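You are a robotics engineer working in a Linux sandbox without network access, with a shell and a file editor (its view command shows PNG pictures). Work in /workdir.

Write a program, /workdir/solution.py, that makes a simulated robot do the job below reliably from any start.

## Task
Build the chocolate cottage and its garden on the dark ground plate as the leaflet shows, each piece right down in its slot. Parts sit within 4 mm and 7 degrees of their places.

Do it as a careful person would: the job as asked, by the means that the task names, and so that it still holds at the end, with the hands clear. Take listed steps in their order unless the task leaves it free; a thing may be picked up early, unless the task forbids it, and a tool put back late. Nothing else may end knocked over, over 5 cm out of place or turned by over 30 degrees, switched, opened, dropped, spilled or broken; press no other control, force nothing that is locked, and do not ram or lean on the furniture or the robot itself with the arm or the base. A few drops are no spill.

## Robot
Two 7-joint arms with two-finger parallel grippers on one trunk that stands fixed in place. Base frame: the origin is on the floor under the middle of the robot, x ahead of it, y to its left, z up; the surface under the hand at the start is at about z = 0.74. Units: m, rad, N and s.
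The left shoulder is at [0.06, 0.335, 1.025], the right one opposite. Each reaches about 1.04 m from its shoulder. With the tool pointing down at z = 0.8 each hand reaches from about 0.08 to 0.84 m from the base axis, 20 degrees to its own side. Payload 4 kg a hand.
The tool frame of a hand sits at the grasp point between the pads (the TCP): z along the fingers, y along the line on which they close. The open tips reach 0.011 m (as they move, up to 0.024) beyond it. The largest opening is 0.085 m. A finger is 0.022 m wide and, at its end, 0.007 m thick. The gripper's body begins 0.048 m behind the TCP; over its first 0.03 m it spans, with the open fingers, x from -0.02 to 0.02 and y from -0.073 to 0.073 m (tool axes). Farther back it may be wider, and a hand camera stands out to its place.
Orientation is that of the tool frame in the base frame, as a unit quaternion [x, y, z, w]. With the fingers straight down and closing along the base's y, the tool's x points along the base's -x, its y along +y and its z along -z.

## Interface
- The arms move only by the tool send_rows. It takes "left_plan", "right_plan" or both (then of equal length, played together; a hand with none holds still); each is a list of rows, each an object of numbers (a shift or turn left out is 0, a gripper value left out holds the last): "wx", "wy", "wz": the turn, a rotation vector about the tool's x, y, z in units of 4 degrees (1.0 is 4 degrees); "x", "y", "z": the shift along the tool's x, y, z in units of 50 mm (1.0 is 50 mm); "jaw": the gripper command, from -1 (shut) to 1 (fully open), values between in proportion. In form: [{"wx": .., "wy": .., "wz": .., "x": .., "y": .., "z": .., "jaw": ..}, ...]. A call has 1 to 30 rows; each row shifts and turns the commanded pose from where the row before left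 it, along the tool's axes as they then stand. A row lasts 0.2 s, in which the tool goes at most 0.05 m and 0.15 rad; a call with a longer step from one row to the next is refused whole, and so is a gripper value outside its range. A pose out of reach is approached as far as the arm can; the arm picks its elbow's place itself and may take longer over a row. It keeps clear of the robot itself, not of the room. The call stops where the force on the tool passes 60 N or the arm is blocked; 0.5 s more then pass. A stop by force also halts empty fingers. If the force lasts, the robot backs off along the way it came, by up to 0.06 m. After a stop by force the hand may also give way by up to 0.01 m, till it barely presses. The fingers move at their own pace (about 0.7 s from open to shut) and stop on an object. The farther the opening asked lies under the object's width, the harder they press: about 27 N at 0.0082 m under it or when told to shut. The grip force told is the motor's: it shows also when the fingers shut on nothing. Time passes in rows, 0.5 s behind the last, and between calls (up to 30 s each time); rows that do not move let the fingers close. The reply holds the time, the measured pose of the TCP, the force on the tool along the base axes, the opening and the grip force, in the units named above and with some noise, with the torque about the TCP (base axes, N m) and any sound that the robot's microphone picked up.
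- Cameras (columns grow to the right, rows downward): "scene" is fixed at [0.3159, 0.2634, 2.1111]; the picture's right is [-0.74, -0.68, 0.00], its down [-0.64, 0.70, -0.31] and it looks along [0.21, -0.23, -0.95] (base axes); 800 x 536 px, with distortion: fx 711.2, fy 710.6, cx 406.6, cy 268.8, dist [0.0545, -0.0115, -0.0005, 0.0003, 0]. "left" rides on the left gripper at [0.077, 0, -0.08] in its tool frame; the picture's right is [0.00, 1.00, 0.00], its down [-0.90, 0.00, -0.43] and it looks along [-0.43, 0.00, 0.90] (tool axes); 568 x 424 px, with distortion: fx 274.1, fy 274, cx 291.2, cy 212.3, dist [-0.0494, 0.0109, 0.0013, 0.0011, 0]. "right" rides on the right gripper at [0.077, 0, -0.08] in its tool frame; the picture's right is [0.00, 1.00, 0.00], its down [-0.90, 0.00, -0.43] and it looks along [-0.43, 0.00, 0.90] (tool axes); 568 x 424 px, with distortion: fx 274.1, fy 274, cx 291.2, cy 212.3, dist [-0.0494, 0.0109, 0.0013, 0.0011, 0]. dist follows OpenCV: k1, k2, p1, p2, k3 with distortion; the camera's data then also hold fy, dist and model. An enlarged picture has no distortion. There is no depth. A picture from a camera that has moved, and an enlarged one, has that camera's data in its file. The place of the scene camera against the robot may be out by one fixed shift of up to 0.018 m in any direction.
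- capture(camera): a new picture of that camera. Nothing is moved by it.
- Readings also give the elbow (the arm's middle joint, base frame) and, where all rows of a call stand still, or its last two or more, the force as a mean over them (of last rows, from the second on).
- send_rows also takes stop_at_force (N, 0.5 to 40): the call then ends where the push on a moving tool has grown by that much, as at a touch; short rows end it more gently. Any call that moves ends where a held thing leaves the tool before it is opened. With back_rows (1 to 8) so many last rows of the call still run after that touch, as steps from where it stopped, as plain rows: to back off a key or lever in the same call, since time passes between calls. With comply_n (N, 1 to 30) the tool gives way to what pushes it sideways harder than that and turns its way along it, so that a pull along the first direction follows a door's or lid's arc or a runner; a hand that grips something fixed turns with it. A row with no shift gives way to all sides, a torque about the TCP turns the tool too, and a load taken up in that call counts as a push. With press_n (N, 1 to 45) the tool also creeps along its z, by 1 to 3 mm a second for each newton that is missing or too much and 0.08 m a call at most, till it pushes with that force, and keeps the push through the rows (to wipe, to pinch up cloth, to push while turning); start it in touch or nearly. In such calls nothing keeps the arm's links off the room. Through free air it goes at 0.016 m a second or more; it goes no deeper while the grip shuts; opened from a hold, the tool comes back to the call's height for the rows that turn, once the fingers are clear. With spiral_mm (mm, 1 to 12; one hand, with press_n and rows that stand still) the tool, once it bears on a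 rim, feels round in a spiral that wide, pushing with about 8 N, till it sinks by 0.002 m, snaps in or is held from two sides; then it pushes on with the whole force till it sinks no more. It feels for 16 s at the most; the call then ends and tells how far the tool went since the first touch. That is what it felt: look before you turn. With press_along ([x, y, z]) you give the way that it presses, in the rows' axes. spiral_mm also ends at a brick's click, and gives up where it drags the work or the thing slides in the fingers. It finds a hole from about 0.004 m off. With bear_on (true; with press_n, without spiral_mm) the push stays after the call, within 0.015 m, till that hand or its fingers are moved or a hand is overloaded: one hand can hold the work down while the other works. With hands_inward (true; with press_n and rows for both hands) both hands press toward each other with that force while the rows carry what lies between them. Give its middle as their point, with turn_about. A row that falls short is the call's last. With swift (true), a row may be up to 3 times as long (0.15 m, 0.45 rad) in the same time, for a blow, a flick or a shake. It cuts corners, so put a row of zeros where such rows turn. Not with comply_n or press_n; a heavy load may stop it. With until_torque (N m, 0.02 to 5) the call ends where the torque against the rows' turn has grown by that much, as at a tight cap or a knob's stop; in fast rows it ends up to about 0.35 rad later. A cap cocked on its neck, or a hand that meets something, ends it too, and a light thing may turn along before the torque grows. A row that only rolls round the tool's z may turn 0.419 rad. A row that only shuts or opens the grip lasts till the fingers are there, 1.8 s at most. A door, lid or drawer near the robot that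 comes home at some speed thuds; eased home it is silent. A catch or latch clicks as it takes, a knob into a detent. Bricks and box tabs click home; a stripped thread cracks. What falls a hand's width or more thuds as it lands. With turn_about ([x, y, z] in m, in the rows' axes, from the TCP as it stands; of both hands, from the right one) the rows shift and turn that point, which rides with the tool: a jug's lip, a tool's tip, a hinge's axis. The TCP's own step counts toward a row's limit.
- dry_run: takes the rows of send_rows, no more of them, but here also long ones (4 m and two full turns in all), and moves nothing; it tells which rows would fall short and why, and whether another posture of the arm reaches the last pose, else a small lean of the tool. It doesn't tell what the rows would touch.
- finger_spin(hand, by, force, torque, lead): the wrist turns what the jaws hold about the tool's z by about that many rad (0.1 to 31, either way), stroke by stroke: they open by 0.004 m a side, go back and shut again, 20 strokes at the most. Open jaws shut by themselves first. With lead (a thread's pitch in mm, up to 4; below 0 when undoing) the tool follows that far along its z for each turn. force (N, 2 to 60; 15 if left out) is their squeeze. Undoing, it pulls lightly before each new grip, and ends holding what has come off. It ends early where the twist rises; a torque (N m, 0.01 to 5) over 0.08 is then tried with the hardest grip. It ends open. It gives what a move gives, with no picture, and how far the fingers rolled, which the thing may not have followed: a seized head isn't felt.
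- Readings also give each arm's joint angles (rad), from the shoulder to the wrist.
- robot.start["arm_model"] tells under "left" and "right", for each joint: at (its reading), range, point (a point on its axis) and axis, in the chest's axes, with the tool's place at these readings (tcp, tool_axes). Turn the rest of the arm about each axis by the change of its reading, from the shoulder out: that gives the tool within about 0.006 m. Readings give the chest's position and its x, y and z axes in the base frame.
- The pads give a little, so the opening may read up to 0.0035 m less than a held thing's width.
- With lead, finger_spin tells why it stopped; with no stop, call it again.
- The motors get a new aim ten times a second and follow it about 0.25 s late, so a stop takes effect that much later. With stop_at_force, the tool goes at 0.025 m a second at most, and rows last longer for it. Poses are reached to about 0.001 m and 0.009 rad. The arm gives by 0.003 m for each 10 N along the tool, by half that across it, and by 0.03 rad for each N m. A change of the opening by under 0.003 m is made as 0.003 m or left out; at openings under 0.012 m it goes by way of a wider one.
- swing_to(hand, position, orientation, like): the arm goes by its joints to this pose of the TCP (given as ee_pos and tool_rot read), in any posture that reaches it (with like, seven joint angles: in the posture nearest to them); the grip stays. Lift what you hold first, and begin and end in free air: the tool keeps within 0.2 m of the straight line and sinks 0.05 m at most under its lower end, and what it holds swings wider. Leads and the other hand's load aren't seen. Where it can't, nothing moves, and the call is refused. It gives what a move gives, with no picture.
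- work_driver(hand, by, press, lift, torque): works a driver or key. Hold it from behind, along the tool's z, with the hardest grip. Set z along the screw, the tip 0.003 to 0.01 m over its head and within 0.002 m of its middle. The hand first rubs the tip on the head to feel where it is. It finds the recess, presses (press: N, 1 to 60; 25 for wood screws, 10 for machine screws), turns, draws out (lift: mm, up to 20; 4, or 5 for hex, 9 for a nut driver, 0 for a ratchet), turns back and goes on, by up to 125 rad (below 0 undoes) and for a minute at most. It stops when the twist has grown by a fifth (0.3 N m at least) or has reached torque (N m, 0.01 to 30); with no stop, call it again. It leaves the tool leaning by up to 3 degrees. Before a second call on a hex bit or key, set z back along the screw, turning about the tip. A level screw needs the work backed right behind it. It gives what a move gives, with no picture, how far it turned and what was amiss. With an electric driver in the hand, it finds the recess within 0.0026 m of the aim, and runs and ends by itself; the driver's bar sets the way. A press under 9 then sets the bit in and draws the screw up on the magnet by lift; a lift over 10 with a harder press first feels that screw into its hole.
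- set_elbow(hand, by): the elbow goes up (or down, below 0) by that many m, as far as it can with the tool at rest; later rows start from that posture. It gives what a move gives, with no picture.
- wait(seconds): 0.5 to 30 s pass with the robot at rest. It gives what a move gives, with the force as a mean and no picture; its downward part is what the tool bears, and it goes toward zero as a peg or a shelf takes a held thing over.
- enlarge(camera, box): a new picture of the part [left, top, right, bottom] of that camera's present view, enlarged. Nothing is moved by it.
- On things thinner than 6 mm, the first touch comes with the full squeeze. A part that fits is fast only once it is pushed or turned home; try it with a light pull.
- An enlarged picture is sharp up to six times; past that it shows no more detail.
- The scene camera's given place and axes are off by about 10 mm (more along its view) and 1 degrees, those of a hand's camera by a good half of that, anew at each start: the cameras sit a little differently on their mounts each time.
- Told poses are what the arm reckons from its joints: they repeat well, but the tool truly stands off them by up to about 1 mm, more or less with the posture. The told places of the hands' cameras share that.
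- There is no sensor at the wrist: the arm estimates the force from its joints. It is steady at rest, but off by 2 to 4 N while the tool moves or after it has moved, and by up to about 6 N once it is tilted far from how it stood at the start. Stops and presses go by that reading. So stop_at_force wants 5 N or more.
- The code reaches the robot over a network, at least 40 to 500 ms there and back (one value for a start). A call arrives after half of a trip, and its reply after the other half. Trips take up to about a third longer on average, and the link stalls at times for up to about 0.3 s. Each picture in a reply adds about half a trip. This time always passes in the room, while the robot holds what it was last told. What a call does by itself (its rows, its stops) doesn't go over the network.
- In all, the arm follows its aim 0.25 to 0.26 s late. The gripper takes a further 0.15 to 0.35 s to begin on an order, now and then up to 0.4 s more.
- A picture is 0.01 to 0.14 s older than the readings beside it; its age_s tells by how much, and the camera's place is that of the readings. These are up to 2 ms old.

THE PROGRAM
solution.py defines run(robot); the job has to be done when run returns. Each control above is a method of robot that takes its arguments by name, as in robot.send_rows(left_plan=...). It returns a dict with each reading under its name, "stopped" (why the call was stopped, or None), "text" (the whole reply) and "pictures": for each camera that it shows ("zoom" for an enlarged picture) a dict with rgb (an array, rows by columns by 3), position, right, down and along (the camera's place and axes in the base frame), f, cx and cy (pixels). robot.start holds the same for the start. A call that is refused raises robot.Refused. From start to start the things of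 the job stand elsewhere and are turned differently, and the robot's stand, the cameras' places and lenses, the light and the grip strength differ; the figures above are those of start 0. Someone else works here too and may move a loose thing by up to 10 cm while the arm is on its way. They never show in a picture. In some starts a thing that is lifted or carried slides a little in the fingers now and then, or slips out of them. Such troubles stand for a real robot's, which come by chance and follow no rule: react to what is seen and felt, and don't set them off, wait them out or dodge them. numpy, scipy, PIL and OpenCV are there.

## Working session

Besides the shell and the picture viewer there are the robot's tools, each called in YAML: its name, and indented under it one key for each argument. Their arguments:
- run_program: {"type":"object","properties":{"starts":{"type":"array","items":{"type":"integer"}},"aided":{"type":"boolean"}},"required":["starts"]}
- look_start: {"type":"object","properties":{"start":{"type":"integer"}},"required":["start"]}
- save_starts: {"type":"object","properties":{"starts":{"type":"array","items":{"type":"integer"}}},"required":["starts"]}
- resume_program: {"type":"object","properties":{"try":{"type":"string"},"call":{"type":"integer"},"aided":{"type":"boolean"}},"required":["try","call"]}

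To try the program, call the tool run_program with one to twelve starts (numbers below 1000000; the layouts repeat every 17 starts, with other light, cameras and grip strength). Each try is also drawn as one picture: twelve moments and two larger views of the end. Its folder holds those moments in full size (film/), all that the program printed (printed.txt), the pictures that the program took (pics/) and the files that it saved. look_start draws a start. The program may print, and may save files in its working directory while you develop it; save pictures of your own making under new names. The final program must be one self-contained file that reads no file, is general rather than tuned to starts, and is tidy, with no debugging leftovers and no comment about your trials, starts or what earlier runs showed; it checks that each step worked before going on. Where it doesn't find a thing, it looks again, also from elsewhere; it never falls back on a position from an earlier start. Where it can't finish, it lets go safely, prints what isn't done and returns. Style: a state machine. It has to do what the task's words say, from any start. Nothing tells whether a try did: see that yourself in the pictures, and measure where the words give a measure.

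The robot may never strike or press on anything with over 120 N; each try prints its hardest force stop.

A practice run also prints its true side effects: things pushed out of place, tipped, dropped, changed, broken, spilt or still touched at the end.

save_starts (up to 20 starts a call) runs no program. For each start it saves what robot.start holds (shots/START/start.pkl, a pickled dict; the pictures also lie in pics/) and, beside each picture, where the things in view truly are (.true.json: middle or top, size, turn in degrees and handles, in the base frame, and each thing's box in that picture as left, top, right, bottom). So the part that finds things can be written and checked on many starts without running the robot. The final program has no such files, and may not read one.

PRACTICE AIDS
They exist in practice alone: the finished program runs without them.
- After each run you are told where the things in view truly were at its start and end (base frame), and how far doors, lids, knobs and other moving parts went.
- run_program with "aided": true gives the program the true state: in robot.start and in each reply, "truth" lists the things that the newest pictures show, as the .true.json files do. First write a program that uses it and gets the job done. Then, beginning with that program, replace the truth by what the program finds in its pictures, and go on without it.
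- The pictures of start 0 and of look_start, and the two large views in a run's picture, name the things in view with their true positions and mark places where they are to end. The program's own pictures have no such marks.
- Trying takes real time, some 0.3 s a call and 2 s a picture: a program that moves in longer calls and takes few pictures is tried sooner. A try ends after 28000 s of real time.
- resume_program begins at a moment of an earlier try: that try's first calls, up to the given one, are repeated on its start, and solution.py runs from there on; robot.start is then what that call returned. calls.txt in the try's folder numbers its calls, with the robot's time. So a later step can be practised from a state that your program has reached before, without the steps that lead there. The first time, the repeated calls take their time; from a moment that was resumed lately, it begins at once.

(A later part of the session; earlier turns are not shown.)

```bash
cd /workdir; cat src/h_cell.py
```

```text
# ---------------------------------------------------------------- the work cell

TABLE_HEIGHT = 0.74
HEADROOM = 0.14         # nothing on the table stands higher, but for the leaflet at its back
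TABLE = Shape([box((400, 1300), (-800, 800), (-40, 0), "table", exact=False)])
BACKDROP = Shape([plank([(0, 0), (160, 340), (400, 340), (400, 0)], 800, "table", exact=False)])
MOUNT_DOUBT, STATION_DOUBT = (6, 6, 6, 0.6, 0.6, 0.6), (0.8, 0.8, 0.8, 0.15, 0.15, 0.15)
SURE, CERTAIN = 0.7, 0.85       # the share of its edges that a thing has to show to be found again, or at first

# Doubts about the place of a piece that should stand in its seat or its rack, in the piece's axes.
MISFITS = [(0, (0.6, 0.6, 0.4, 0.4, 0.4, 1), 0), (0.1, (2, 2, 2, 2, 2, 3), 0), (0.17, (4, 4, 6, 10, 6, 6), 0)]


def halo(shape, T, margin):
    """Corners of a box round the shape at this pose."""
    return apply(T, shape.frame + np.sign(shape.frame - shape.middle) * margin)


class Cell:
    """The two arms and what is known of the things on the table."""

    def __init__(self, robot):
        self.rig = Rig(robot)
        self.arms = {hand: Arm(self.rig, hand) for hand in HANDS}
        self.table = Thing(TABLE, shift(Z * TABLE_HEIGHT))
        self.missing = [Thing(kind.shape, np.eye(4), kind=kind) for kind in [PLATE, *RACKS, *LOOSE]]
        self.plate, self.strays, self.doubt = self.missing[0], set(), MOUNT_DOUBT
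        self.inventory = self.missing + [Thing(kind.shape, standing(x, y, RACK_FLOOR), root, kind)
                                         for root in self.missing for kind, x, y in RACKS.get(root.kind, ())]

    @property
    def things(self):
        """All that stands on the table at a known place."""
        return [t for t in self.inventory if t.chain[0] in self.inventory and t.chain[0] not in self.missing]

    @property
    def level(self):
        return self.table.pose[2, 3]

    @property
    def floor(self):
        return self.level + HEADROOM

    def family(self, root):
        return [thing for thing in self.inventory if root in thing.chain]

    def other(self, arm):
        return self.arms[OTHER[arm.hand]]

    def backdrop(self, points):
        """A leaning wall right behind the plate and these points, where the leaflet may stand."""
        return Thing(BACKDROP, shift((np.vstack([points, self.plate.corners])[:, 0].max() + 0.025, 0, self.level)))

    def lose(self, thing, astray=False):
        """Forgets where the thing is. A stray may lie anyhow, and is taken before the others of its kind."""
        thing.put(thing.pose)
        self.missing.append(thing)
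        self.strays |= {thing} if astray else set()

    # ------------------------------------------------------------ moving

    def router(self, arm, low=False):
        scene = arm, self.other(arm), self.things + [self.table], self.floor
        return Carrier(*scene, Relief(self.things, self.plate, self.level)) if low else Router(*scene)

    def reach(self, arm, goal, posture, apart=0.02, low=False):
        """Takes the tool to the goal if there is a way, and if the other hand is so far from it."""
        hems_in = -arm.side * goal[1, 3] > ACROSS and not self.is_parked(self.other(arm))
        if hems_in or not self.router(arm).arms_are_apart(posture, [goal], apart):
            return False
        detour, departed = False, False
        for _ in range(4):
            legs = self.router(arm, low).route(arm.tool, arm.joints, goal, posture, detour)
            if legs is None:
                break
            if legs[0][1] is None and len(legs) > 1 and not departed:
                arm.go(legs[0][0])
                departed = True
                continue
            try:
                for target, q in legs:
                    arm.go(target) if q is None else arm.swing(target, q)
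                return True
            except Refusal:
                detour = True
        return False

    def travel(self, arm, goal, posture):
        """Takes the tool to the goal, with a load low if it can; the other arm makes way if it has to."""
        other = self.other(arm)
        if arm.side * (other.tool[1, 3] - goal[1, 3]) > 0.03:
            self.park(other)
        for low in (True, False) if arm.load else (False,):
            if self.reach(arm, goal, posture, low=low) or self.park(other) and self.reach(arm, goal, posture, low=low):
                return
        if not (self.park(arm) and self.park(other) and self.reach(arm, goal, posture)):
            raise Setback(f"the {arm.hand} arm finds no free way")

    @staticmethod
    def is_parked(arm):
        return np.abs(arm.model.rest(arm.joints[6]) - arm.joints).max() < 0.2

    def park(self, arm):
        posture = arm.model.rest(arm.joints[6])
        return self.is_parked(arm) or self.reach(arm, arm.model.forward(posture)[0][0], posture)

    def easiest(self, arm, tool):
        """The posture for a tool pose that is least awkward and least far, with its cost."""
        options = [(strain + 0.2 * np.abs(track[0] - arm.joints).max(), track[0]) for strain, track in arm.model.postures([tool])]
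        return min(options, key=lambda option: option[0], default=(np.inf, None))

    def outlook(self, arm, focus, distance, *angles):
        """A list of the nearest tool pose, from this distance on, that looks at the focus from high enough and in reach."""
        tools = np.array([lookout(arm, focus, distance + more, *angles) for more in np.arange(0, 0.16, 0.025)])
        return list(tools[(swept(arm.outline, tools)[..., 2].min(1) > self.floor) & (arm.model.spare_reach(tools) > 0.025)][:1])

    def face(self, arm, focus, distance, elevation, azimuth, rolls=(0, 60, -60)):
        """Points the arm's camera at the focus, about as asked; false if it can't."""
        options = []
        for lower, roll in product((0, 10, 20), rolls):
            for tool in self.outlook(arm, focus, distance, elevation - lower, azimuth, roll):
                cost, posture = self.easiest(arm, tool)
                cost += lower / 10 + 0.4 * bool(roll) + 10 * np.linalg.norm(tool[:3, 3] - focus)
                options += [(cost, tool, posture)] * (posture is not None)
        return any(self.reach(arm, tool, posture) or self.park(self.other(arm)) and self.reach(arm, tool, posture)
                   for _, tool, posture in sorted(options, key=lambda option: option[0])[:3])

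    def lay_down(self, arm):
        """Lowers the load, however it is held, onto a free part of the table, and lets it go."""
        piece, points, relief = arm.load, arm.outline, Relief(self.things, self.plate, self.level)
        middle, lowest = piece.middle, apply(arm.tool, points)[:, 2].min()
        places = np.array(list(product(np.arange(0.52, 0.8, 0.02), np.arange(-0.5, 0.51, 0.02))))
        for place in places[np.argsort(relief.harm(places) + 2 * np.linalg.norm(places - middle[:2], axis=1))]:
            spot = shift(np.r_[place - middle[:2], self.level - lowest]) @ arm.tool
            above = raised(spot, HEADROOM)
            if arm.model.spare_reach(np.array([spot, above])).min() > 0.02:
                room = clearance(points, line(above, spot), self.things, 0.02).min()
                posture = self.easiest(arm, above)[1] if room > 0.015 else None
                if posture is not None:
                    self.travel(arm, above, posture)
                    arm.way_out = 0.03, above[2, 3]
                    arm.set_down(spot)
                    self.lose(piece, astray=True)
                    return arm.withdraw()
        raise Setback("there is no room to lay the piece down")

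    def doubt_meter(self, holder, part):
        """A function that tells how unsure the load's corners are at this pose, for a pose of the watching hand."""
        arm, ghost = self.other(holder), Thing(holder.load.shape, part).loosen((1, 1, 1, 1, 1, 1))
        tool = part @ inv(holder.load.local)
        things = self.things + holder.forearm_at(tool) + [Thing(hand_at(holder.opening), tool)]
        known = information(holder.sight(tool, things, 2), ghost) + np.diag((4 * ghost.spread) ** -2.0)
        known[5, 5] += 1e6 * (holder.load.kind.turns == ROUND)
        levers = [np.c_[np.eye(3), np.cross(corner - ghost.middle, np.eye(3))] for corner in apply(part, ghost.shape.frame)]

        def doubt(spot):
            covariance = np.linalg.inv(known + information(arm.sight(spot, things + [Thing(hand_at(arm.opening), spot)], 2), ghost))
            return np.sqrt(max(np.trace(lever @ covariance @ lever.T) for lever in levers))
        return doubt

    def watch(self, holder, part, path):
        """Brings the free hand to where its camera tells most about the load, here and at that pose, clear of the path."""
        arm, shape = self.other(holder), holder.load.shape
        busy = [Thing(hand_at(holder.opening + 2 * RELEASE_GAP), T) for T in path] + holder.forearm_at(path[0]) + holder.body
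        there, here = self.doubt_meter(holder, part), self.doubt_meter(holder, holder.load.pose)
        outline, options = arm.outline, []
        spots = [lookout(arm, apply(part, shape.middle), *angles) for angles in product((0.23, 0.3), (30, 44, 60), range(-60, 121, 20))]
        for spot in [arm.tool] + spots:
            sight = arm.sight(spot, [])
            if (arm.model.spare_reach(spot) > 0.03 and apply(spot, outline)[:, 2].min() > self.floor - 0.005
                    and sight.shows(sight.project(halo(shape, part, 0.03))[0]).all()
                    and clearance(outline, spot, busy + [self.backdrop(part[:3, 3])], 0.04)[0] > 0.03):
                options.append(((there(spot) + 0.1 * here(spot)) / (0.3 * MM) + 0.3 * bool(gap(spot, arm.tool)[0] > MM), spot))
        options = sorted(options, key=lambda option: option[0])[:12]
        options = [(cost + extra / 2, spot, q) for cost, spot in options for extra, q in [self.easiest(arm, spot)] if q is not None]
        for _, spot, posture in sorted(options, key=lambda option: option[0]):
            staying = gap(spot, arm.tool)[0] < MM
            if distances(arm.model.bones(arm.joints if staying else posture), busy, 0.09).min() > 0.08:
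                if staying or self.reach(arm, spot, posture):
                    return
        if not self.park(arm):
            raise Setback(f"the {arm.hand} hand cannot make way")

    # ------------------------------------------------------------ looking

    def look(self, arm, around=None):
        view = arm.view(self.things + [part for each in self.arms.values() for part in each.body], around)
        view.station.free(self.doubt, arm.mount.local)
        return view

    def register(self, views, root, spread, without=None):
        """Finds a thing that stands on the table anew, near its known place; gives the share of its edges seen."""
        family = [thing for thing in self.family(root) if thing is not without]
        fit(views, [root.loosen((spread, spread, 0, 0, 0, spread * 0.9))], family, rounds=0)
        for view in views:
            fit([view], [view.station], family, rounds=0)
        fit(views, [root] + [view.station for view in views], family, searches=0)
        return support(views, family)

    def find_plate(self, views, spread):
        if not views or self.register(views, self.plate, spread) < SURE - 0.1:
            self.lose(self.plate)
            raise Setback("the plate is not where it was")

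    def look_round(self, spots, distance, count, around=None):
        """Views from the places that show most of the spots, and from different sides."""
        focus, views, seen = spots.mean(0), [], []

        def shown(sight):
            eye = sight.pose[:3, 3]
            free = cast(sight.things, eye, unit(spots - eye))[0] > np.linalg.norm(spots - eye, axis=1) - 2 * MM
            return unit(eye - focus), free & sight.shows(sight.project(spots)[0])

        def gain(option):
            arm, tool, _ = option
            way, worth = shown(arm.sight(tool, self.things + self.other(arm).body))
            for earlier, old in seen:
                worth = worth * np.where(old, 0.1 + 0.5 * min(np.linalg.norm(way - earlier), 1), 1)
            return worth.sum() * (1 if -arm.side * tool[1, 3] < ACROSS else 0.4)

        options = [(arm, tool, angles) for arm in self.arms.values() if not arm.load
                   for angles in product((38, 55, 78), range(-60, 121, 30)) for tool in self.outlook(arm, focus, distance, *angles)]
        for _ in range(min(count + 6, len(options))):
            arm, _, angles = options.pop(np.argmax([gain(option) for option in options]))
            arm.set_jaws(FULL_OPENING)
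            if self.face(arm, focus, distance, *angles):
                views.append(self.look(arm, around))
                fit(views[-1:], [views[-1].station], self.things, rounds=1)
                seen.append(shown(views[-1]))
                if len(views) == count:
                    break
        return views

    def close_looks(self, piece, count, margin=0.03):
        spots = apply(piece.pose, piece.shape.speckle[0][:150])
        return self.look_round(spots, 0.25, count, halo(piece.shape, piece.pose, margin))

    def recheck(self, piece, place, views):
        """Fits a piece anew, in doubt also from elsewhere; unless it is at this place, it is taken as lost."""
        place = piece.kind.nearest(place, piece.pose)
        for last in (False, True):
            piece.put(place, piece.parent)
            views = views + (self.close_looks(piece, 2) if last else [])
            refind(views, piece.free(np.zeros(6)), MISFITS)
            share, count = agreement(views, [piece])
            if piece.kind.sits_at(piece.pose, place) and (share > 0.5 and count > 15 or last and (share > 0.35 or count <= 15)):
                piece.put(blend(place, piece.pose, 0.6), piece.parent)
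                return True
        self.lose(piece, astray=True)
        return False

    def review(self, views, things):
        """Rechecks the pieces that the views don't show as they should."""
        for thing in things:
            share, count = agreement(views, [thing])
            if thing.kind.pinches and share < 0.5 and count > 30:
                self.recheck(thing, thing.pose, [])

    def identify(self, arm, view, root):
        """Places a missing thing if the view shows it resting as usual, and a close look bears that out."""
        family = self.family(root)
        for poses in guesses(view, root.kind, self.level)[:3]:
            if view.shows(view.project(apply(poses[0], root.shape.skin))[0]).mean() < 0.85:
                continue
            close, verdicts = self.look(arm, halo(root.shape, poses[0], 0.02)), []
            for T in poses:
                root.put(T)
                close.station.change = np.zeros(6)
                fit([close], [root.loosen((6, 6, 0, 0, 0, 7)), close.station], family, searches=2)
                verdicts.append((support([close], family) * (exposure(close, family) > 0.65), root.pose))
            share, T = max(verdicts, key=lambda verdict: verdict[0])
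            if share > CERTAIN:
                root.put(T)
                self.missing.remove(root)
                view.things += family
                for thing in self.things:
                    if thing.parent is None and thing.kind in LOOSE and thing is not root:
                        if distances(thing.corners, family, MM).min() < -2 * MM:
                            self.lose(thing)
                return

    def search(self, wanted):
        """Looks from one place after another for things that rest as usual; pieces that don't show so are strays."""
        last = [t.middle[:2] for t in wanted if t.middle[2] > self.level - 0.1] or [(0.7, 0)] * (self.plate in wanted)
        places = [(y >= 0, x, y, 65, 20) for x, y in last[:1]] + [(y < 0, x, y, 55, 50) for x, y in last[:1]]
        places += [(left, x, y if left else -y, elevation, azimuth) for x, y, elevation, azimuth in (
            (0.7, 0.33, 65, 0), (0.8, 0.15, 55, 40), (0.8, 0.48, 55, -20), (0.6, 0.1, 75, 60), (0.6, 0.5, 75, -30),
            (0.88, 0.3, 50, 10)) for left in (True, False)]
        for left, x, y, elevation, azimuth in places:
            if not set(wanted) & set(self.missing):
                return
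            arm = self.arms["left" if left else "right"]
            if not arm.load:
                arm.set_jaws(FULL_OPENING)
                if self.face(arm, np.array([x, y, self.level]), 0.36, elevation, azimuth):
                    view = self.look(arm)
                    for root in [thing for thing in wanted if thing in self.missing]:
                        self.identify(arm, view, root)
        for thing in set(wanted) & set(self.missing):
            if not thing.kind.pinches:
                raise Setback(f"the {thing.kind.name} is not found")
            self.strays.add(thing)

    def pin_down(self, piece, views):
        """Places a stray if the views show it resting about where it is thought to be."""
        span, verdicts = piece.shape.radius + 0.015, []
        ground = Ground(self.things + [self.table], np.maximum(piece.middle - span, (-1, -1, self.level)), piece.middle + span, piece.shape)
        options = likely_poses(views, piece.kind, ground, [piece.pose])[:5]
        for score, T in options:
            piece.put(piece.kind.levelled(T))
            fit(views, [piece.loosen((2, 2, 2, 4, 4, 4))], [piece], searches=2)
            share = support(views, [piece]) - 30 * max(ground.unrest(piece.pose[None])[0] - 2 * MM, 0)
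            hints = agreement(views, [piece], plain=False)[0] + score / max(options[0][0], 0.1)
            verdicts.append((share + 0.5 * hints, share, piece.pose))
        _, share, T = max(verdicts, key=lambda verdict: verdict[0])
        if share < SURE - 0.05:
            return False
        piece.put(piece.kind.levelled(T))
        under = [base for base in self.things if not base.kind.pinches and np.isfinite(cast([base], piece.middle, -Z[None])[0][0])]
        piece.put(piece.pose, *under[:1])
        self.missing.remove(piece)
        return True

    def hints(self, piece, views, place):
        """Poses round this place, apart from each other, at which the views may show a stray; the leaflet's prints count least."""
        back, found, apart = self.plate.corners[:, 0].max() + 0.03, [], []
        for near, far, worth in ((max(place[0] - 0.2, BENCH[0, 0]), back, 1), (back, place[0] + 0.2, 0.2)):
            if far > near + 0.02 and len(views) > 1:
                low, high = np.array([near, place[1] - 0.2, self.level]), np.array([far, place[1] + 0.2, self.floor])
                ground = Ground(self.things + [self.table], low, high, piece.shape)
                found += [(score * worth, T) for score, T in likely_poses(views, piece.kind, ground, [piece.pose])]
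        for score, T in sorted(found, key=lambda entry: -entry[0]):
            if score > 0.007 and all(np.linalg.norm(apply(T - old, piece.shape.middle)) > 0.03 for old in apart):
                apart.append(T)
        return apart[:3]

    def hunt(self, piece):
        """Finds a stray however it lies, beginning where it was last, and makes sure of the pieces near it."""
        last, before = np.clip(piece.middle[:2], *BENCH + [(0.14, 0.1), (-0.2, -0.1)]), piece.pose
        places = sorted(product((0.6, 0.8), np.arange(-0.48, 0.49, 0.24)), key=lambda place: np.linalg.norm(place - last))
        for place in [last, *np.array(places)]:
            spots = np.array([(*place + step, self.level + 0.02) for step in product(np.linspace(-0.13, 0.13, 11), repeat=2)])
            views = self.look_round(spots, 0.32, 4)
            for T in self.hints(piece, views, place):
                piece.put(T)
                views = self.close_looks(piece, 3) + views
                if self.pin_down(piece, views[:3]):
                    for view in views:
                        view.things.append(piece)
                    for thing in self.things:
                        if thing.kind.pinches and thing is not piece and cdist([thing.middle[:2]], [last, piece.middle[:2]]).min() < 0.13:
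                            self.recheck(thing, thing.pose, views)
                    return
            piece.put(before)
        raise Setback(f"the {piece.kind.name} is not found")

    def calibrate(self):
        """Finds from views of the plate how the cameras sit and how high the table is."""
        views = []
        for arm in self.arms.values():
            before = len(views)
            for elevation, azimuth, roll in ((62, 10, 0), (42, -25, 0), (62, 10, -115), (42, 75, 0)):
                if self.face(arm, self.plate.middle, 0.29, elevation, azimuth, [roll * arm.side]):
                    view = self.look(arm)
                    fit([view], [view.station.allow((8, 8, 8, 1, 1, 1))], [self.plate], searches=2)
                    if agreement([view], [self.plate])[0] > SURE:
                        views.append(view)
            if len(views) - before < 3:
                self.lose(self.plate)
                raise Setback(f"the {arm.hand} camera does not show the plate where it was")
            self.park(arm)
        frames = [arm.mount.free(MOUNT_DOUBT) for arm in self.arms.values()] + [self.plate.loosen((10, 10, 3, 0, 0, 2))]
        fit(views, frames + [view.station.allow((0.5, 0.5, 0.5, 0.08, 0.08, 0.08)) for view in views], [self.plate], 0, 3)
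        self.table.put(shift(Z * self.plate.pose[2, 3]))
        self.doubt = STATION_DOUBT
```

```bash
cd /workdir; cat src/f_plan.py src/f_plan2.py
```

```text
# ---------------------------------------------------------------- planning grips

PICK_GAP, RELEASE_GAP = 6 * MM, 3.5 * MM       # between each open jaw and the part
LEAST_ROOMS = (1.2 * MM, 0.3 * MM, -0.4 * MM)  # between the hand and other things, as far as need drives it
AMPLE_ROOM = 6 * MM
ACROSS = 0.17                                  # farther than this past the middle, a hand is on the other arm's side


@dataclass
class Grips:
    """Poses of the tool in a part's frame, with the part's width between the jaws and a cost for each."""
    tools: np.ndarray
    widths: np.ndarray
    costs: np.ndarray


def pinch_grips(kind, axis, width, across, along):
    """Every way to lay the pads on one pair of faces: from all sides, and from shallow to deep."""
    plane = pose(np.c_[X, Z, -Y], (0, 0, kind.shape.middle[2])) if axis is Z else pose(np.c_[np.cross(axis, Z), axis, Z])
    u, v = (np.linspace(a, b, round((b - a) / 1.5) + 1) * MM for a, b in (across, along))
    patch = np.array(list(product(u, [0], v)))
    patch = patch[kind.shape.distance(apply(plane, patch + Y * (width / 2 - 1.2) * MM), MM) <= 0.01 * MM]
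    centre = apply(inv(plane), kind.shape.middle)
    enough = min(0.3 * len(patch), 110) if len(u) > 1 else min(0.9 * len(patch), 9)
    found = []
    for degrees in range(0, 360, 15):
        facing = turn(Y, degrees)
        x, _, z = apply(inv(facing), patch).T
        grid = np.array(list(product(np.arange(x.min() - 8 * MM, x.max() + 9 * MM, (4 if len(u) > 1 else 2) * MM),
                                     np.arange(z.min() + 2 * MM, z.max() + 20 * MM, 1.5 * MM))))
        aside, depth = np.abs(x - grid[:, :1]), grid[:, 1:] - z
        under = (aside < 11 * MM) & (depth > 0)
        hold = np.clip(np.minimum(11 * MM - aside, depth) / (3 * MM), 0, 1).sum(1) / enough
        deepest = np.where(aside < 13 * MM, depth, 0).max(1)
        for (gx, gz), share, inside, deep in zip(*(v[(hold > 0.22) & (deepest < 26 * MM)] for v in (grid, hold, under, deepest))):
            lever = np.linalg.norm((patch[inside].mean(0) - centre) * ((40, 0, 40) if kind.soft else (18, 0, 2.4)))
            shallow = 0.6 * max(1 - deep / (22 * MM), 0)
            cost = 3 * max(1 - share, 0) ** 2 + lever + shallow + 0.5 * (kind.pinches[0][0] is not axis)
            tool = plane @ facing @ shift((gx, 0, gz - tip_reach(width * MM)))
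            found += [(tool, width * MM, cost), (tool @ turn(Z, 180), width * MM, cost)]
    return found


@lru_cache(maxsize=None)
def grips_of(kind):
    return Grips(*map(np.array, zip(*[grip for pinch in kind.pinches for grip in pinch_grips(kind, *pinch)])))


@dataclass
class Way:
    """How a hand visits a part: it hovers above it, and when empty it comes and goes by way of a step back."""
    part: np.ndarray
    grip: np.ndarray
    width: float
    back: float
    rise: float
    posture: np.ndarray

    def tool(self, kind, part):
        """The tool's pose for the part as it now stands."""
        return kind.nearest(part, self.part) @ self.grip


class Visit:
    """What it costs one arm to take a part at a pose, or leave it there, for each grip; worked out as needed."""

    def __init__(self, arm, kind, grips, part, things, gap_, rise, least):
        self.model, self.kind, self.grips, self.things = arm.model, kind, grips, things
        self.gap, self.rise, self.least = gap_, rise, least
        self.parts, self.ways = part @ kind.symmetries, {}
        self.tools = tools = self.parts[None] @ grips.tools[:, None]
        spare = np.minimum(self.model.spare_reach(tools), self.model.spare_reach(raised(tools, rise)))
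        along = tools[..., :3, 2]
        outward = unit((part[:3, 3] - self.model.shoulder) * (1, 1, 0))
        costs = 0.35 * (np.arccos(np.clip(-along[..., 2], -1, 1)) / (45 * DEG)) ** 2 + 1.5 * np.maximum(-tools[..., 2, 0], 0)
        costs += 2 * np.maximum(1 - spare / 0.06, 0) ** 2 + np.maximum(-along @ outward, 0)
        costs += 0.3 * np.maximum(self.model.side * along[..., 1], 0) + 0.1 * (1 - tools[..., :3, 0] @ outward)
        costs += 5 * max(-self.model.side * part[1, 3] - ACROSS, 0)
        self.costs = np.where((spare > 0.008 + 3 * least) & (along[..., 2] < 0.05), costs, np.inf)
        self.best = self.costs.min(1)

    def way(self, g):
        return self.ways.get((g, self.costs[g].argmin()))

    def refine(self, g):
        """Tests the most promising turn of the part for grip g, and rules out all that would fail likewise."""
        s = self.costs[g].argmin()
        if self.way(g) or not np.isfinite(self.costs[g, s]):
            return
        tool, width = self.tools[g, s], self.grips.widths[g]
        room, back, failures = self._room(tool, width)
        tracks = [] if failures else self.model.postures([raised(tool, self.rise), raised(tool, self.rise / 2), tool])
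        if tracks:
            self.ways[g, s] = Way(self.parts[s], self.grips.tools[g], width, back, self.rise, tracks[0][1][0])
            extra = 1.6 * (1 - room / AMPLE_ROOM) ** 2 + tracks[0][0] + 3 * back
            self.costs[g] += [extra if k == s else 0 if (g, k) in self.ways else min(extra, 0.6) for k in range(len(self.parts))]
        else:
            self.costs[g, s] = np.inf
            rest = np.isfinite(self.costs) & (self.grips.widths == width)[:, None]
            failures = failures or [lambda tools: np.abs(tools - tool).max((1, 2)) < 0.01]
            self.costs[rest] += np.where(np.all([fails(self.tools[rest]) for fails in failures], axis=0), np.inf, 0)
        self.best = self.costs.min(1)

    def _room(self, tool, width):
        """The hand's room and its step back; or else tests for the tool poses that fail as this one does."""
        wide, room = width + 2 * self.gap, AMPLE_ROOM
        for opening, heights in ((wide, (0,)), (width, (0, 8, 20, 40))):
            spare, fails = self._sweep(tool, opening, [(0, h * MM) for h in heights], self.things, self.least)
            room = min(room, spare)
            if room <= self.least:
                return room, 0, [fails]
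        exits, everything = [], self.things + [Thing(self.kind.shape, self.parts[0])]
        for back in (0, 0.035):
            moves = [(back * k / 3, 0) for k in (1, 2, 3) if back] + [(back, h * MM) for h in (8, 16, 26, 40, 70)]
            least = self.least if back else max(self.least, min(room - MM, 2.5 * MM))
            spare, fails = self._sweep(tool, wide, moves, everything, least)
            if spare > least:
                return min(room, spare + 2.5 * MM), back, []
            exits.append(fails)
        return room, 0, exits

    @staticmethod
    def _sweep(tool, opening, moves, things, least):
        def moved(tools, back, height):
            return raised(tools @ shift(-back * Z), height)

        points = hand_at(opening).skin
        cloud = swept(points, [moved(tool, *move) for move in moves])
        room = distances(cloud.reshape(-1, 3), things, AMPLE_ROOM).reshape(len(moves), -1)
        worst = room.min(1).argmin()
        hitting = np.argsort(room[worst])[:(room[worst] <= least).sum() or 1]
        witnesses = points[hitting[::len(hitting) // 3 + 1]]
        return room.min(), lambda tools: clearance(witnesses, moved(tools, *moves[worst]), things, AMPLE_ROOM) <= least


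def serves(visits, g):
    """Whether grip g, once tested, serves each of the visits."""
    for visit in visits:
        visit.refine(g)
        if not visit.way(g):
            return False
    return True


def least_cost(grips, visits):
    """No grip serves all the visits at less."""
    return (grips.costs + sum(visit.best for visit in visits)).min()


def cheapest_grip(costs, visits, patience=600):
    """The grip that serves all the visits at about the least cost, with that cost."""
    tested = []
    for count in range(patience):
        totals = costs + sum(visit.best for visit in visits)
        g = totals.argmin()
        if not np.isfinite(totals[g]) or (tested and min(tested)[0] < totals[g] + 0.02 * len(tested) + count / 300):
            break
        if serves(visits, g):
            tested.append((costs[g] + sum(visit.best[g] for visit in visits), g))
    return min(tested, default=(np.inf, None))


PASS_BACK = 0.07        # how far from its grip a hand waits in a hand-over


def hands_fit(kind, grips, widths, least=4 * MM):
    """Whether each hand can come and go, open, while the other one holds the part."""
    for hand, other in OTHER.items():
        path = [grips[hand] @ shift(-Z * back * MM) for back in (0, 12, 25, 45)]
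        wide = hand_at(widths[hand] + 2 * PICK_GAP).skin
        if (clearance(wide, path, [Thing(hand_at(widths[other]), grips[other])], 6 * MM).min() < least
                or clearance(wide, path, [Thing(kind.shape, np.eye(4))], 3 * MM).min() < least / 2):
            return False
    return True


@dataclass
class Meeting:
    """The part's pose in a hand-over, the grips on it, and for each arm its postures while it waits and while it grips."""
    cost: float
    part: np.ndarray
    grips: dict
    postures: dict


def meeting(kind, grips, widths, near, arms, relief):
    """Where both hands are at ease with these grips, near those postures, and low over a place where a fall does little harm."""
    left, right = grips["left"], grips["right"]
    apart = unit(left[:3, 2] - right[:3, 2])
    between = pose(aimed(apart, left[:3, 2] + right[:3, 2] + 0.01 * left[:3, 0]), (left[:3, 3] + right[:3, 3]) / 2)
    places = np.array(list(product(np.arange(0.53, 0.72, 0.045), np.arange(-0.16, 0.17, 0.04), range(-60, 300, 30))))
    parts = np.array([pose(aimed(-Y, spin(Y * dip * DEG) @ X), (x, y, 0)) for x, y, dip in places]) @ inv(between)
    points = [swept(hand_at(FULL_OPENING).corners[::3], [grip, grip @ shift(-PASS_BACK * Z)]).reshape(-1, 3) for grip in grips.values()]
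    points += [apply(grip, sway(kind.shape, inv(grip), widths[hand])) for hand, grip in grips.items()]
    parts[:, 2, 3] += CARRY_ROOM + 0.01 - relief.room(swept(np.vstack(points), parts))
    middles = apply(parts, kind.shape.middle)
    costs = relief.harm(middles) + 3 * (middles[:, 2] - relief.level) + 2 * np.abs(middles[:, 1])
    for hand, arm in arms.items():
        tools = parts @ grips[hand]
        costs += 0.2 * Rotation.from_matrix(arm.model.forward(near[hand])[0][0, :3, :3].T @ tools[:, :3, :3]).magnitude()
        costs += np.where(arm.model.spare_reach(tools) > 0.04, np.maximum(-tools[:, 0, 2], 0), np.inf)
    tried = np.zeros(len(costs))
    for _ in range(14):
        k, postures, strains = (costs + tried).argmin(), {}, 0
        for hand, arm in arms.items() if np.isfinite(costs[k]) else ():
            tracks = arm.model.postures([parts[k] @ grips[hand] @ shift(-PASS_BACK * Z), parts[k] @ grips[hand]])
            tracks = [(strain + 0.15 * np.abs(track[0] - near[hand]).max(), track) for strain, track in tracks if strain < 1.5]
            if not tracks:
                break
            strain, postures[hand] = min(tracks, key=lambda entry: entry[0])
            strains += strain
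        if len(postures) == 2:
            return Meeting((costs[k] + strains) / 2, parts[k], grips, postures)
        tried += 2 * np.exp(-(((places - places[k]) / (0.08, 0.15, 30)) ** 2).sum(1))
    return None


def cheapest_pass(arms, giver, given, give_visits, taking, relief, patience=500):
    """The cheapest way to hand the part over so that the other hand can make its visit: cost, both grips, meeting."""
    kind, taken, taker = taking.kind, taking.grips, OTHER[giver]
    crossed = kind.turns % 4 == 0
    offered = turn(Z, 90 * crossed) @ given.tools

    def costs():
        return given.costs + sum(visit.best for visit in give_visits), taken.costs + taking.best

    rows, columns = (np.nonzero(np.isfinite(v))[0] for v in costs())
    rows, columns = (np.random.default_rng(0).permutation(v)[:1500] for v in (rows, columns))
    pairs = 1 + offered[rows, :3, 2] @ taken.tools[columns, :3, 2].T
    pairs = np.where(pairs < 1.55, 0.8 * np.maximum(pairs - 0.7, 0), np.inf)
    for depth, apart in [(15, 30), (-10, 48), (-60, 95)][2 * (crossed and taken.widths[0] > 0.03):]:
        here, there = (apply(T, Z * depth * MM) for T in (offered[rows], taken.tools[columns]))
        pairs[cdist(here, there) < apart * MM] = np.inf
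    for _ in range(patience if pairs.size else 0):
        giving, taking_costs = costs()
        totals = pairs + giving[rows, None] + taking_costs[columns]
        i, j = np.unravel_index(totals.argmin(), totals.shape)
        g, t = rows[i], columns[j]
        if not np.isfinite(totals[i, j]):
            break
        tested = all(visit.way(g) for visit in give_visits) and taking.way(t)
        if not (serves(give_visits, g) and serves([taking], t) and tested):
            continue
        grips, widths = {giver: offered[g], taker: taken.tools[t]}, {giver: given.widths[g], taker: taken.widths[t]}
        near = {giver: give_visits[0].way(g).posture if give_visits else arms[giver].joints, taker: taking.way(t).posture}
        fitting = hands_fit(kind, grips, widths)
        place = fitting and meeting(kind, grips, widths, near, arms, relief)
        if place:
            return totals[i, j] + place.cost, g, t, place
        alike = [np.abs(T - T[k]).max((1, 2)) < (0.05 if fitting else 3.5 * MM) for T, k in ((offered[rows], i), (taken.tools[columns], j))]
        pairs[np.ix_(*alike)] = np.inf
    return np.inf, None, None, None


# ---------------------------------------------------------------- planning a piece's way

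GOOD_COST, PASS_COST, RELAY_COST, GUESS_COST = 2.3, 1.8, 1.0, 10


@dataclass
class Plan:
    """Which hand takes a piece and how, where it is handed over if at all, and how it is set in its seat or on the table."""
    cost: float
    piece: Thing
    picker: Arm
    pick: Way
    placer: Arm
    place: Way
    meeting: Meeting = None
    relayed: bool = False


def cheapest(plans):
    return min(filter(None, plans), key=lambda plan: plan.cost, default=None)


def price(plan):
    return plan.cost if plan else np.inf


class Planner:
    """Finds how a piece gets to a seat. A start is an arm, the grips open to it, and the visit it has to make first, if any."""

    def __init__(self, cell, piece, seat, least):
        self.cell, self.piece, self.seat, self.least = cell, piece, seat, least
        self.grips, self.others = grips_of(piece.kind), [thing for thing in cell.things if thing is not piece]
        self.relief = Relief(self.others, cell.plate, cell.level)
        self.placing = {arm: self.visit(arm, self.grips, seat) for arm in cell.arms.values()}

    def plan(self):
        """By one hand, by way of the table or by a hand-over, whichever costs least; None if nothing serves."""
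        starts = [(arm, Grips(inv(self.piece.local)[None], np.array([arm.width]), np.zeros(1)), [])
                  for arm in self.placing if arm.load is self.piece] or self.starts(self.piece.pose)
        best = cheapest(self.direct(*start, self.seat) for start in starts)
        picking = min(cheapest_grip(grips.costs, visits)[0] for _, grips, visits in starts)
        placing = min(cheapest_grip(self.grips.costs, [visit])[0] for visit in self.placing.values())
        if price(best) > picking + placing + PASS_COST + 0.7:
            best = cheapest([best] + [self.passed(*start) for start in starts])
        if price(best) > picking + placing + RELAY_COST + 1.5:
            best = cheapest([best, self.relayed(starts, placing, price(best))])
        return best

    def visit(self, arm, grips, part):
        corners, seated = apply(part, self.piece.shape.corners), part is self.seat
        tops = [thing.corners[:, 2].max() for thing in self.others if np.linalg.norm(thing.middle - part[:3, 3]) < 0.14]
        rise = max(max(tops, default=0) + 0.02 - corners[:, 2].min(), 0.04 if seated else 0.07)
        things = self.others + [self.cell.table, self.cell.backdrop(corners)]
        least = self.least if grips is self.grips else min(self.least, 0)
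        return Visit(arm, self.piece.kind, grips, part, things, RELEASE_GAP if seated else PICK_GAP, rise, least)

    def starts(self, part):
        return [(arm, self.grips, [self.visit(arm, self.grips, part)]) for arm in self.placing]

    def direct(self, arm, grips, picking, goal):
        leaving = self.placing[arm] if picking and goal is self.seat else self.visit(arm, grips, goal)
        cost, g = cheapest_grip(grips.costs, picking + [leaving])
        return None if g is None else Plan(cost, self.piece, arm, picking[0].way(g) if picking else None, arm, leaving.way(g))

    def passed(self, arm, grips, picking):
        taker = self.cell.other(arm)
        cost, g, t, place = cheapest_pass(self.cell.arms, arm.hand, grips, picking, self.placing[taker], self.relief)
        return place and Plan(cost + PASS_COST, self.piece, arm, picking[0].way(g) if picking else None,
                              taker, self.placing[taker].way(t), place)

    def depots(self):
        """Poses in which the piece may rest on free parts of the table, each with the cost of its place."""
        kind, level = self.piece.kind, self.cell.level
        spots = np.array(list(product(np.arange(0.5, 0.8, 0.01), np.arange(-0.55, 0.55, 0.01), [level + 4 * MM])))
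        costs = self.relief.harm(spots) + 3 * np.maximum(np.abs(spots[:, 1]) - 0.12, 0) + 3 * np.maximum(spots[:, 0] - 0.68, 0)
        ranks = costs + 30 * (0.06 - distances(spots, self.others, 0.06))
        for _ in range(5):
            k = ranks.argmin()
            ranks[np.linalg.norm(spots - spots[k], axis=1) < 0.06] = np.inf
            for rest in kind.rests:
                for heading in np.arange(0, 360 / (1 + kind.alike_upside_down if rest % 180 else kind.turns), 20):
                    depot = kind.levelled(shift(spots[k] * (1, 1, 0)) @ kind.resting(rest, heading, level))
                    distance, angle = gap(kind.nearest(depot, self.piece.pose), self.piece.pose)
                    if (distance > 0.03 or angle > 0.7) and clearance(kind.shape.skin, depot, self.others, 0.01)[0] > 6 * MM:
                        yield costs[k], depot

    def relayed(self, starts, placing, budget):
        """The cheapest plan that sets the piece down where it can be gripped anew, counting the way on from there."""
        options, best = [], None
        for harm, depot in self.depots():
            again = self.starts(depot)
            guess = GUESS_COST + placing + min(least_cost(grips, picking) for _, grips, picking in again)
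            onward = min(guess, *(least_cost(grips, picking + [self.placing[arm]]) for arm, grips, picking in again))
            for arm, grips, picking in starts:
                first = least_cost(grips, picking + [self.visit(arm, grips, depot)])
                options.append((RELAY_COST + harm + first + onward, harm, guess, depot, (arm, grips, picking)))
        for count, (bound, harm, guess, depot, start) in enumerate(sorted(options, key=lambda option: option[0])[:60]):
            if bound + 0.05 * count >= min(budget, price(best)):
                break
            plan = self.direct(*start, depot)
            if plan:
                onward = cheapest(self.direct(*again, self.seat) for again in self.starts(depot))
                plan.cost, plan.relayed = plan.cost + RELAY_COST + harm + min(price(onward), guess), True
                best = cheapest([best, plan])
        return best
```

```bash
cd /workdir; cat src/e_rig.py src/g_route.py
```

```text
# ---------------------------------------------------------------- the robot

# Doubts about a held piece's known place, in the tool's axes: once it was seen there, as gripped, and after slides.
SLIPS = [(0, (0.3, 0.2, 0.3, 0.25, 0.3, 0.25), 0), (0.07, (1.3, 0.6, 1.3, 0.6, 1.3, 0.6), 0), (0.14, (3, 0.8, 3, 1, 5, 1), 0),
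         *((0.21, (8, 1, 8, 2, 14, 2), degrees) for degrees in (0, 25, -25, 50, -50))]
FAINT_GRIP, GENTLE_GRIP = 0.35, 1.1     # N: a soft piece is felt at all, and is held well enough
LIGHT_GRIP, FIRM_GRIP, HARD_GRIP = 4.5, 13, 27
THIN = 10 * MM                          # on thinner things the jaws press either lightly or with all their force


class Setback(Exception):
    """A step did not work out."""


class Refusal(Setback):
    """The robot refused a call."""


def camera_pose(picture):
    axes = np.c_[picture["right"], picture["down"], picture["along"]]
    return pose(Rotation.from_matrix(axes).as_matrix(), picture["position"])


class Rig:
    """The robot with its latest readings."""

    def __init__(self, robot):
        self.robot, self.reading = robot, robot.start

    def call(self, control, **arguments):
        try:
            reply = getattr(self.robot, control)(**arguments)
        except self.robot.Refused as refusal:
            raise Refusal(f"{control} was refused: {refusal}")
        if "left_ee_pos" in reply:
            self.reading = reply
        return reply


class Arm:
    """One arm with its hand, its camera and what it holds."""

    def __init__(self, rig, hand):
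        self.rig, self.hand, self.side = rig, hand, SIDE[hand]
        self.model = Kinematics(hand, rig.reading)
        first = rig.reading["pictures"][hand]
        self.lens = first["f"], np.array([first["cx"], first["cy"]]), np.array(first["rgb"].shape[1::-1])
        self.nominal = inv(pose(self.model.tool[:3, :3], self.read("ee_pos"))) @ camera_pose(first)
        self.mount, self.station = Frame(self.nominal), Frame(self.tool)
        self.load, self.width, self.slips, self.asked = None, 0, SLIPS, FULL_OPENING
        self.way_out = None

    def read(self, name):
        return np.array(self.rig.reading[f"{self.hand}_{name}"], float)

    @property
    def tool(self):
        return pose(Rotation.from_quat(self.read("tool_rot")).as_matrix(), self.read("ee_pos"))

    @property
    def opening(self):
        return float(self.read("opening"))

    @property
    def joints(self):
        return self.read("joint angles")

    @property
    def body(self):
        """The hand, the limbs and the load as things."""
        return [Thing(hand_at(self.opening), self.tool)] + self.model.limbs(self.joints) + [self.load] * bool(self.load)

    @property
    def outline(self):
        """Points of the hand and its load, in the tool's frame."""
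        hand = hand_at(self.opening)
        load = [apply(self.load.local, self.load.shape.skin[::2])] if self.load else []
        return np.vstack([hand.corners, hand.skin[::4]] + load)

    @property
    def envelope(self):
        """The outline, with the load also as it may come to hang."""
        return np.vstack([self.outline] + ([sway(self.load.shape, self.load.local, self.width)] if self.load else []))

    def forearm_at(self, tool):
        """About where the forearm and the wrist would be with the tool at a pose near this one."""
        return [Thing(limb.shape, tool @ inv(self.tool) @ limb.pose) for limb in self.model.limbs(self.joints)[1:]]

    def stand_at(self, tool):
        self.station = Frame(tool)
        if self.load:
            self.load.parent = self.station

    def told(self, tool):
        """The pose to ask for, so that the tool comes to this one as the last fit has it."""
        return self.tool @ inv(self.station.local) @ tool

    def move(self, control, **arguments):
        """Gives the reason if the robot stopped short."""
        stopped = self.rig.call(control, **arguments)["stopped"]
        self.stand_at(self.tool)
        if self.load and not self.load.kind.soft and not self.holds():
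            raise Setback(f"the {self.load.kind.name} slipped out of the {self.hand} hand")
        return stopped

    def follow(self, poses, **options):
        rows = []
        for A, B in zip([self.tool] + poses, poses):
            step = untwist(inv(A) @ B) / np.repeat([0.05, 4 * DEG], 3)
            rows.append(dict(zip(("x", "y", "z", "wx", "wy", "wz"), map(float, step))))
        for first in range(0, len(rows), 30):
            stopped = self.move("send_rows", **{self.hand + "_plan": rows[first:first + 30]}, **options)
            if stopped:
                return stopped
        return None

    def go(self, *targets, pace=0.03, **options):
        """Goes straight through the targets, where nothing should be in the way."""
        legs = [line(A, B, pace) for A, B in zip((self.tool,) + targets, targets) if not np.allclose(A, B)]
        stopped = self.follow(sum(legs, []), **options)
        if stopped:
            raise Setback(f"the {self.hand} arm was stopped: {stopped}")

    def settle(self, target, within=0.7 * MM, tries=2):
        for _ in range(tries):
            distance, angle = gap(self.tool, target)
            if distance > within or angle > 0.6 * DEG:
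                self.go(blend(self.tool, target, 0.8), pace=4 * MM)

    def withdraw(self):
        """Leaves a narrow place by its way out: an empty hand steps back by so much, then it rises to such a height."""
        if self.way_out:
            back, top = self.way_out
            self.way_out = 0, top
            off = self.tool @ shift(-Z * (0 if self.load else back))
            rise = max(top - off[2, 3], 0)
            self.go(off, raised(off, min(rise, 0.02)), pace=6 * MM)
            if rise > 0.02:
                self.go(raised(off, rise))
            self.way_out = None

    def swing(self, target, posture):
        stopped = self.move("swing_to", hand=self.hand, position=target[:3, 3].tolist(), like=posture.tolist(),
                            orientation=Rotation.from_matrix(target[:3, :3]).as_quat().tolist())
        if stopped:
            raise Setback(f"the {self.hand} arm was stopped: {stopped}")

    def set_jaws(self, opening):
        opening = float(np.clip(opening, 0, FULL_OPENING))
        if opening != self.asked:
            self.asked = opening
            self.move("send_rows", **{self.hand + "_plan": [{"jaw": 2 * opening / FULL_OPENING - 1}]})

    def pressure(self):
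        """The grip force, as the mean of a few readings."""
        return np.mean([self.rig.call("wait", seconds=0.5)[f"{self.hand}_gripper_force"] for _ in range(3)])

    def holds(self):
        return self.opening > 2 * MM and (self.read("gripper_force") > 2 or self.pressure() > FAINT_GRIP)

    def pinch(self, kind, width):
        """Shuts the jaws on a piece, so gently that it also bears a second hand's grip."""
        for count, squeeze in enumerate(kind.squeezes):
            if count:
                self.set_jaws(width + 2 * RELEASE_GAP)
            self.set_jaws(width - squeeze * MM)
            if self.pressure() > GENTLE_GRIP:
                break
        if not kind.soft:
            self.set_jaws(width - (1.5 * MM if width < THIN else 4 * MM))
            if self.pressure() < (LIGHT_GRIP if width < THIN or kind.yielding else FIRM_GRIP):
                self.set_jaws(0 if width < THIN else width - 7.5 * MM)

    def tighten(self):
        if self.load and self.width < THIN and not self.load.kind.yielding:
            self.set_jaws(0)

    def ease(self):
        """Lessens a hard grip on a thin load to about a third."""
        if self.width < THIN and self.pressure() > HARD_GRIP:
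            self.set_jaws(self.width - 2.5 * MM)

    def grip(self, piece, way):
        self.pinch(piece.kind, way.width)
        if not self.holds() or self.opening > way.width + 2.5 * MM:
            found = self.opening
            self.set_jaws(way.width + 2 * PICK_GAP)
            raise Setback(f"the jaws closed to {found / MM:.1f} mm on the {piece.kind.name}")
        piece.put(self.station.pose @ inv(way.grip), self.station)
        self.load, self.width, self.slips = piece, way.width, SLIPS[1:]
        self.note_grip()

    def note_grip(self):
        """Takes the load's present place as the one from which it may slide, and turn about the pads."""
        self.load.free(np.zeros(6), inv(self.load.local) @ pad_middle(self.width))

    def let_go(self, gap_):
        self.load = None
        self.set_jaws(self.width + 2 * gap_)

    def set_down(self, tool):
        """Lowers the load till it touches, about at this pose of the tool, and lets it go."""
        piece = self.load
        self.go(raised(tool, self.tool[2, 3] - tool[2, 3]))
        self.follow(line(self.tool, raised(tool, 0.012), 4 * MM) + line(raised(tool, 0.012), raised(
            tool, -3 * MM * (not piece.kind.soft)), 2 * MM), stop_at_force=6)
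        piece.put(piece.pose)
        self.let_go(PICK_GAP)

    def sight(self, tool, things, zoom=1):
        """What the camera would see with the tool at this pose."""
        return Sight(*(zoom * v for v in self.lens), Frame(tool), self.mount, things)

    def view(self, things, around=None):
        """A new picture; given points, it is enlarged as far as it still shows them."""
        sight = self.sight(self.tool, things)
        pixels = np.clip(sight.project(around)[0], 0, sight.size) if around is not None else np.array([(0, 0), sight.size])
        half = sight.size / 2 * max(0.18, (np.ptp(pixels, axis=0) / sight.size).max())
        if half[0] > 0.43 * sight.size[0]:
            picture = self.rig.call("capture", camera=self.hand)["pictures"][self.hand]
        else:
            middle = np.clip((pixels.min(0) + pixels.max(0)) / 2, half, sight.size - half)
            box_ = np.r_[middle - half, middle + half].round().tolist()
            picture = self.rig.call("enlarge", camera=self.hand, box=box_)["pictures"]["zoom"]
        self.stand_at(camera_pose(picture) @ inv(self.nominal))
        return View(picture, self.station, self.mount, things)


# ---------------------------------------------------------------- ways through the air

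CARRY_ROOM = 0.025      # between a carried piece, however it may come to hang, and what lies under it


class Relief:
    """For each square centimetre of the bench, how high things stand near it and how much harm a fall there may do."""

    def __init__(self, things, plate, level):
        self.level, size = level, np.add(self.cells(BENCH[1]), 1)
        heights, crowd = np.full(size, level), np.zeros(size)
        for thing in things:
            points = apply(thing.pose, thing.shape.skin)
            np.maximum.at(heights, self.cells(points), points[:, 2])
            np.maximum.at(crowd, self.cells(points), bool(thing.kind.pinches) * (1 if thing.parent is plate else 0.3))
        front = min(thing.corners[:, 0].min() for thing in things if not thing.kind.pinches)
        ahead = BENCH[0, 0] + 0.01 * np.arange(size[0])[:, None]
        self.heights = maximum_filter(heights, 5)
        self.harms = gaussian_filter(maximum_filter(crowd, 5), 3) + 10 * np.maximum(ahead - 0.76, 0)
        self.harms += np.interp(ahead - front, (-0.12, -0.02, 0.03, 0.08, 0.13), (5, 3, 1, 0.25, 0))

    @staticmethod
    def cells(points):
        return tuple(np.rint((np.clip(points[..., k], *BENCH[:, k]) - BENCH[0, k]) / 0.01).astype(int) for k in (0, 1))

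    def room(self, clouds):
        """How far each cloud of points stays above the things."""
        return (clouds[..., 2] - self.heights[self.cells(clouds)]).min(-1)

    def harm(self, points):
        return self.harms[self.cells(points)]


class Router:
    """Ways for one arm that keep clear of the things and the other arm; swings keep above a floor as well."""

    LEDGES = ((0, 0), (0, 0.05), (0.05, 0.05), (0.02, 0.13), (0.11, 0.11))      # higher, and nearer to the shoulder

    def __init__(self, arm, other, things, floor):
        self.model, self.outline, self.envelope, self.floor = arm.model, arm.outline, arm.envelope, floor
        self.other = other.body
        self.things = things + self.other

    def line_is_clear(self, A, B):
        room = clearance(self.outline, [A] + line(A, B, 0.015, 0.08), self.things, 12 * MM)
        return room.min() > min(room[0], room[-1], 11 * MM) - MM

    def arms_are_apart(self, postures, tools, least=0.02):
        return (distances(self.model.bones(postures), self.other, 0.08).min() > 0.07
                and clearance(self.outline, tools, self.other, 0.03).min() > least)

    def is_high(self, cloud):
        return cloud[..., 2].min() > self.floor - 0.008

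    def swing_is_clear(self, a, b):
        postures = np.linspace(a, b, 3 + int(np.abs(b - a).max() / 0.07))
        tools = self.model.forward(postures)[0]
        places, cloud = tools[:, :3, 3], swept(self.envelope, tools)
        sinks = min(places[0, 2], places[-1, 2]) - places[:, 2].min()
        strays = cdist(places, np.linspace(places[0], places[-1], 20)).min(1).max()
        bulges = cloud[..., 0].max() - max(cloud[[0, -1], :, 0].max(), 0.8)
        return (sinks < 0.04 and strays < 0.17 and bulges < 0.025 and self.is_high(cloud)
                and cloud[..., 0].min() > 0.17 and self.arms_are_apart(postures, tools))

    def ledges(self, tool, posture):
        """Poses, with postures, in a straight line from this one, at which a swing may begin or end."""
        lack = max(self.floor - apply(tool, self.envelope)[:, 2].min(), 0)
        homeward, found = unit((self.model.shoulder - tool[:3, 3]) * (1, 1, 0)), []
        for higher, nearer in self.LEDGES:
            ledge = shift(Z * (lack + higher) + homeward * nearer) @ tool
            if not lack + higher + nearer:
                found.append((tool, posture))
            elif self.model.spare_reach(ledge) > 0.012 and self.line_is_clear(tool, ledge):
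                found += [(ledge, q) for q in self.model.solve(ledge, posture)]
        return found

    def swings(self, postures, halvings):
        """The postures by which the arm swings through these, where need be with a stop halfway; or None."""
        stops = []
        for a, b in zip(postures, postures[1:]):
            part = [b] if self.swing_is_clear(a, b) else None
            if halvings and not part:
                tools = self.model.forward([a, (a + b) / 2, b])[0]
                half = pose(tools[1, :3, :3], tools[::2, :3, 3].mean(0))
                half = raised(half, max(self.floor + 0.02 - apply(half, self.envelope)[:, 2].min(), 0))
                for q in self.model.solve(half, (a + b) / 2):
                    part = self.swings([a, q, b], halvings - 1) if np.isfinite(self.model.strain(q)[0]) else None
            if not part:
                return None
            stops += part
        return stops

    def route(self, tool, posture, goal, last, detour=False):
        """Legs of (pose, posture to swing to or None for a straight line); None where there is no way."""
        if np.abs(last - posture).max() < 0.35 and self.line_is_clear(tool, goal):
            return [(goal, None)]
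        pairs = sorted(product(self.ledges(tool, posture), self.ledges(goal, last)),
                       key=lambda pair: gap(tool, pair[0][0])[0] + gap(goal, pair[1][0])[0])
        for by_rest, halvings in [(False, 0), (False, 2), (True, 2)][2 * detour:]:
            for (out, a), (back, b) in pairs:
                stops = self.swings([a] + [self.model.rest((a[6] + b[6]) / 2)] * by_rest + [b], halvings)
                if stops:
                    swings = [(self.model.forward(q)[0][0], q) for q in stops[:-1]] + [(back, b)]
                    return [(out, None)] * (out is not tool) + swings + [(goal, None)] * (back is not goal)
        return None


class Carrier(Router):
    """Ways in short swings that keep a load low, and over places where a fall would do little harm."""

    def __init__(self, arm, other, things, floor, relief):
        super().__init__(arm, other, things, floor)
        self.relief, self.middle = relief, apply(arm.load.local, arm.load.shape.middle)

    def is_high(self, cloud):
        return self.relief.room(cloud).min() > CARRY_ROOM - 0.012

    def route(self, tool, posture, goal, last, detour=False):
        """The way ends above the goal where the load could touch something there, were it to slide."""
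        start, end = apply(np.array([tool, goal]), self.middle)
        count = 1 + detour + round(max(np.linalg.norm(end - start) / 0.13, np.abs(last - posture).max()))
        share = np.linspace(0, 1, 4 * count + 1)[:, None]
        seeds = posture + (last - posture) * share
        turned = self.model.forward(seeds)[0]
        bends = product(np.arange(-0.12, 0.13, 0.04), np.arange(-0.12, 0.13, 0.04), [0]) if count > 1 else [(0, 0, 0)]
        tracks = [start + (end - start) * share + 4 * share * (1 - share) * bend for bend in bends]
        tracks.sort(key=lambda track: self.relief.harm(track).mean() + 2 * np.linalg.norm(np.diff(track, axis=0), axis=1).sum())
        for track, extra in product(tracks[:20], (0, 0.04)):
            tools = turned.copy()
            tools[:, :3, 3] += track - apply(turned, self.middle)
            needed = tools[:, 2, 3] + CARRY_ROOM - self.relief.room(swept(self.envelope, tools))
            stops = tools[::4].copy()
            stops[:, 2, 3] = maximum_filter(needed, 9)[::4] + extra
            stops[[0, -1], 2, 3] = np.maximum(stops[[0, -1], 2, 3], tools[[0, -1], 2, 3])
            postures = self.model.solve(stops, seeds[::4])
            if (len(postures) == len(stops) and np.isfinite(self.model.strain(postures[1:])).all()
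                    and all(self.swing_is_clear(*ends) for ends in zip(postures, postures[1:]))):
                arrival = raised(goal, max(needed[-1] - goal[2, 3], 0))
                return ([(stops[0], None)] * bool(stops[0, 2, 3] > tool[2, 3] + 4 * MM) + list(zip(stops[1:], postures[1:]))
                        + [(arrival, None)] * bool(stops[-1, 2, 3] > arrival[2, 3] + MM))
        return None


def lookout(arm, focus, distance, elevation, azimuth, roll=0):
    """The tool pose from which the camera looks at the focus; the azimuth counts from the robot to the arm's side."""
    toward = turn(Z, -arm.side * azimuth) @ turn(Y, elevation) @ shift(-distance * X) @ pose(np.c_[Y, Z, X])
    return shift(focus) @ toward @ turn(Z, roll) @ inv(arm.mount.local)
```

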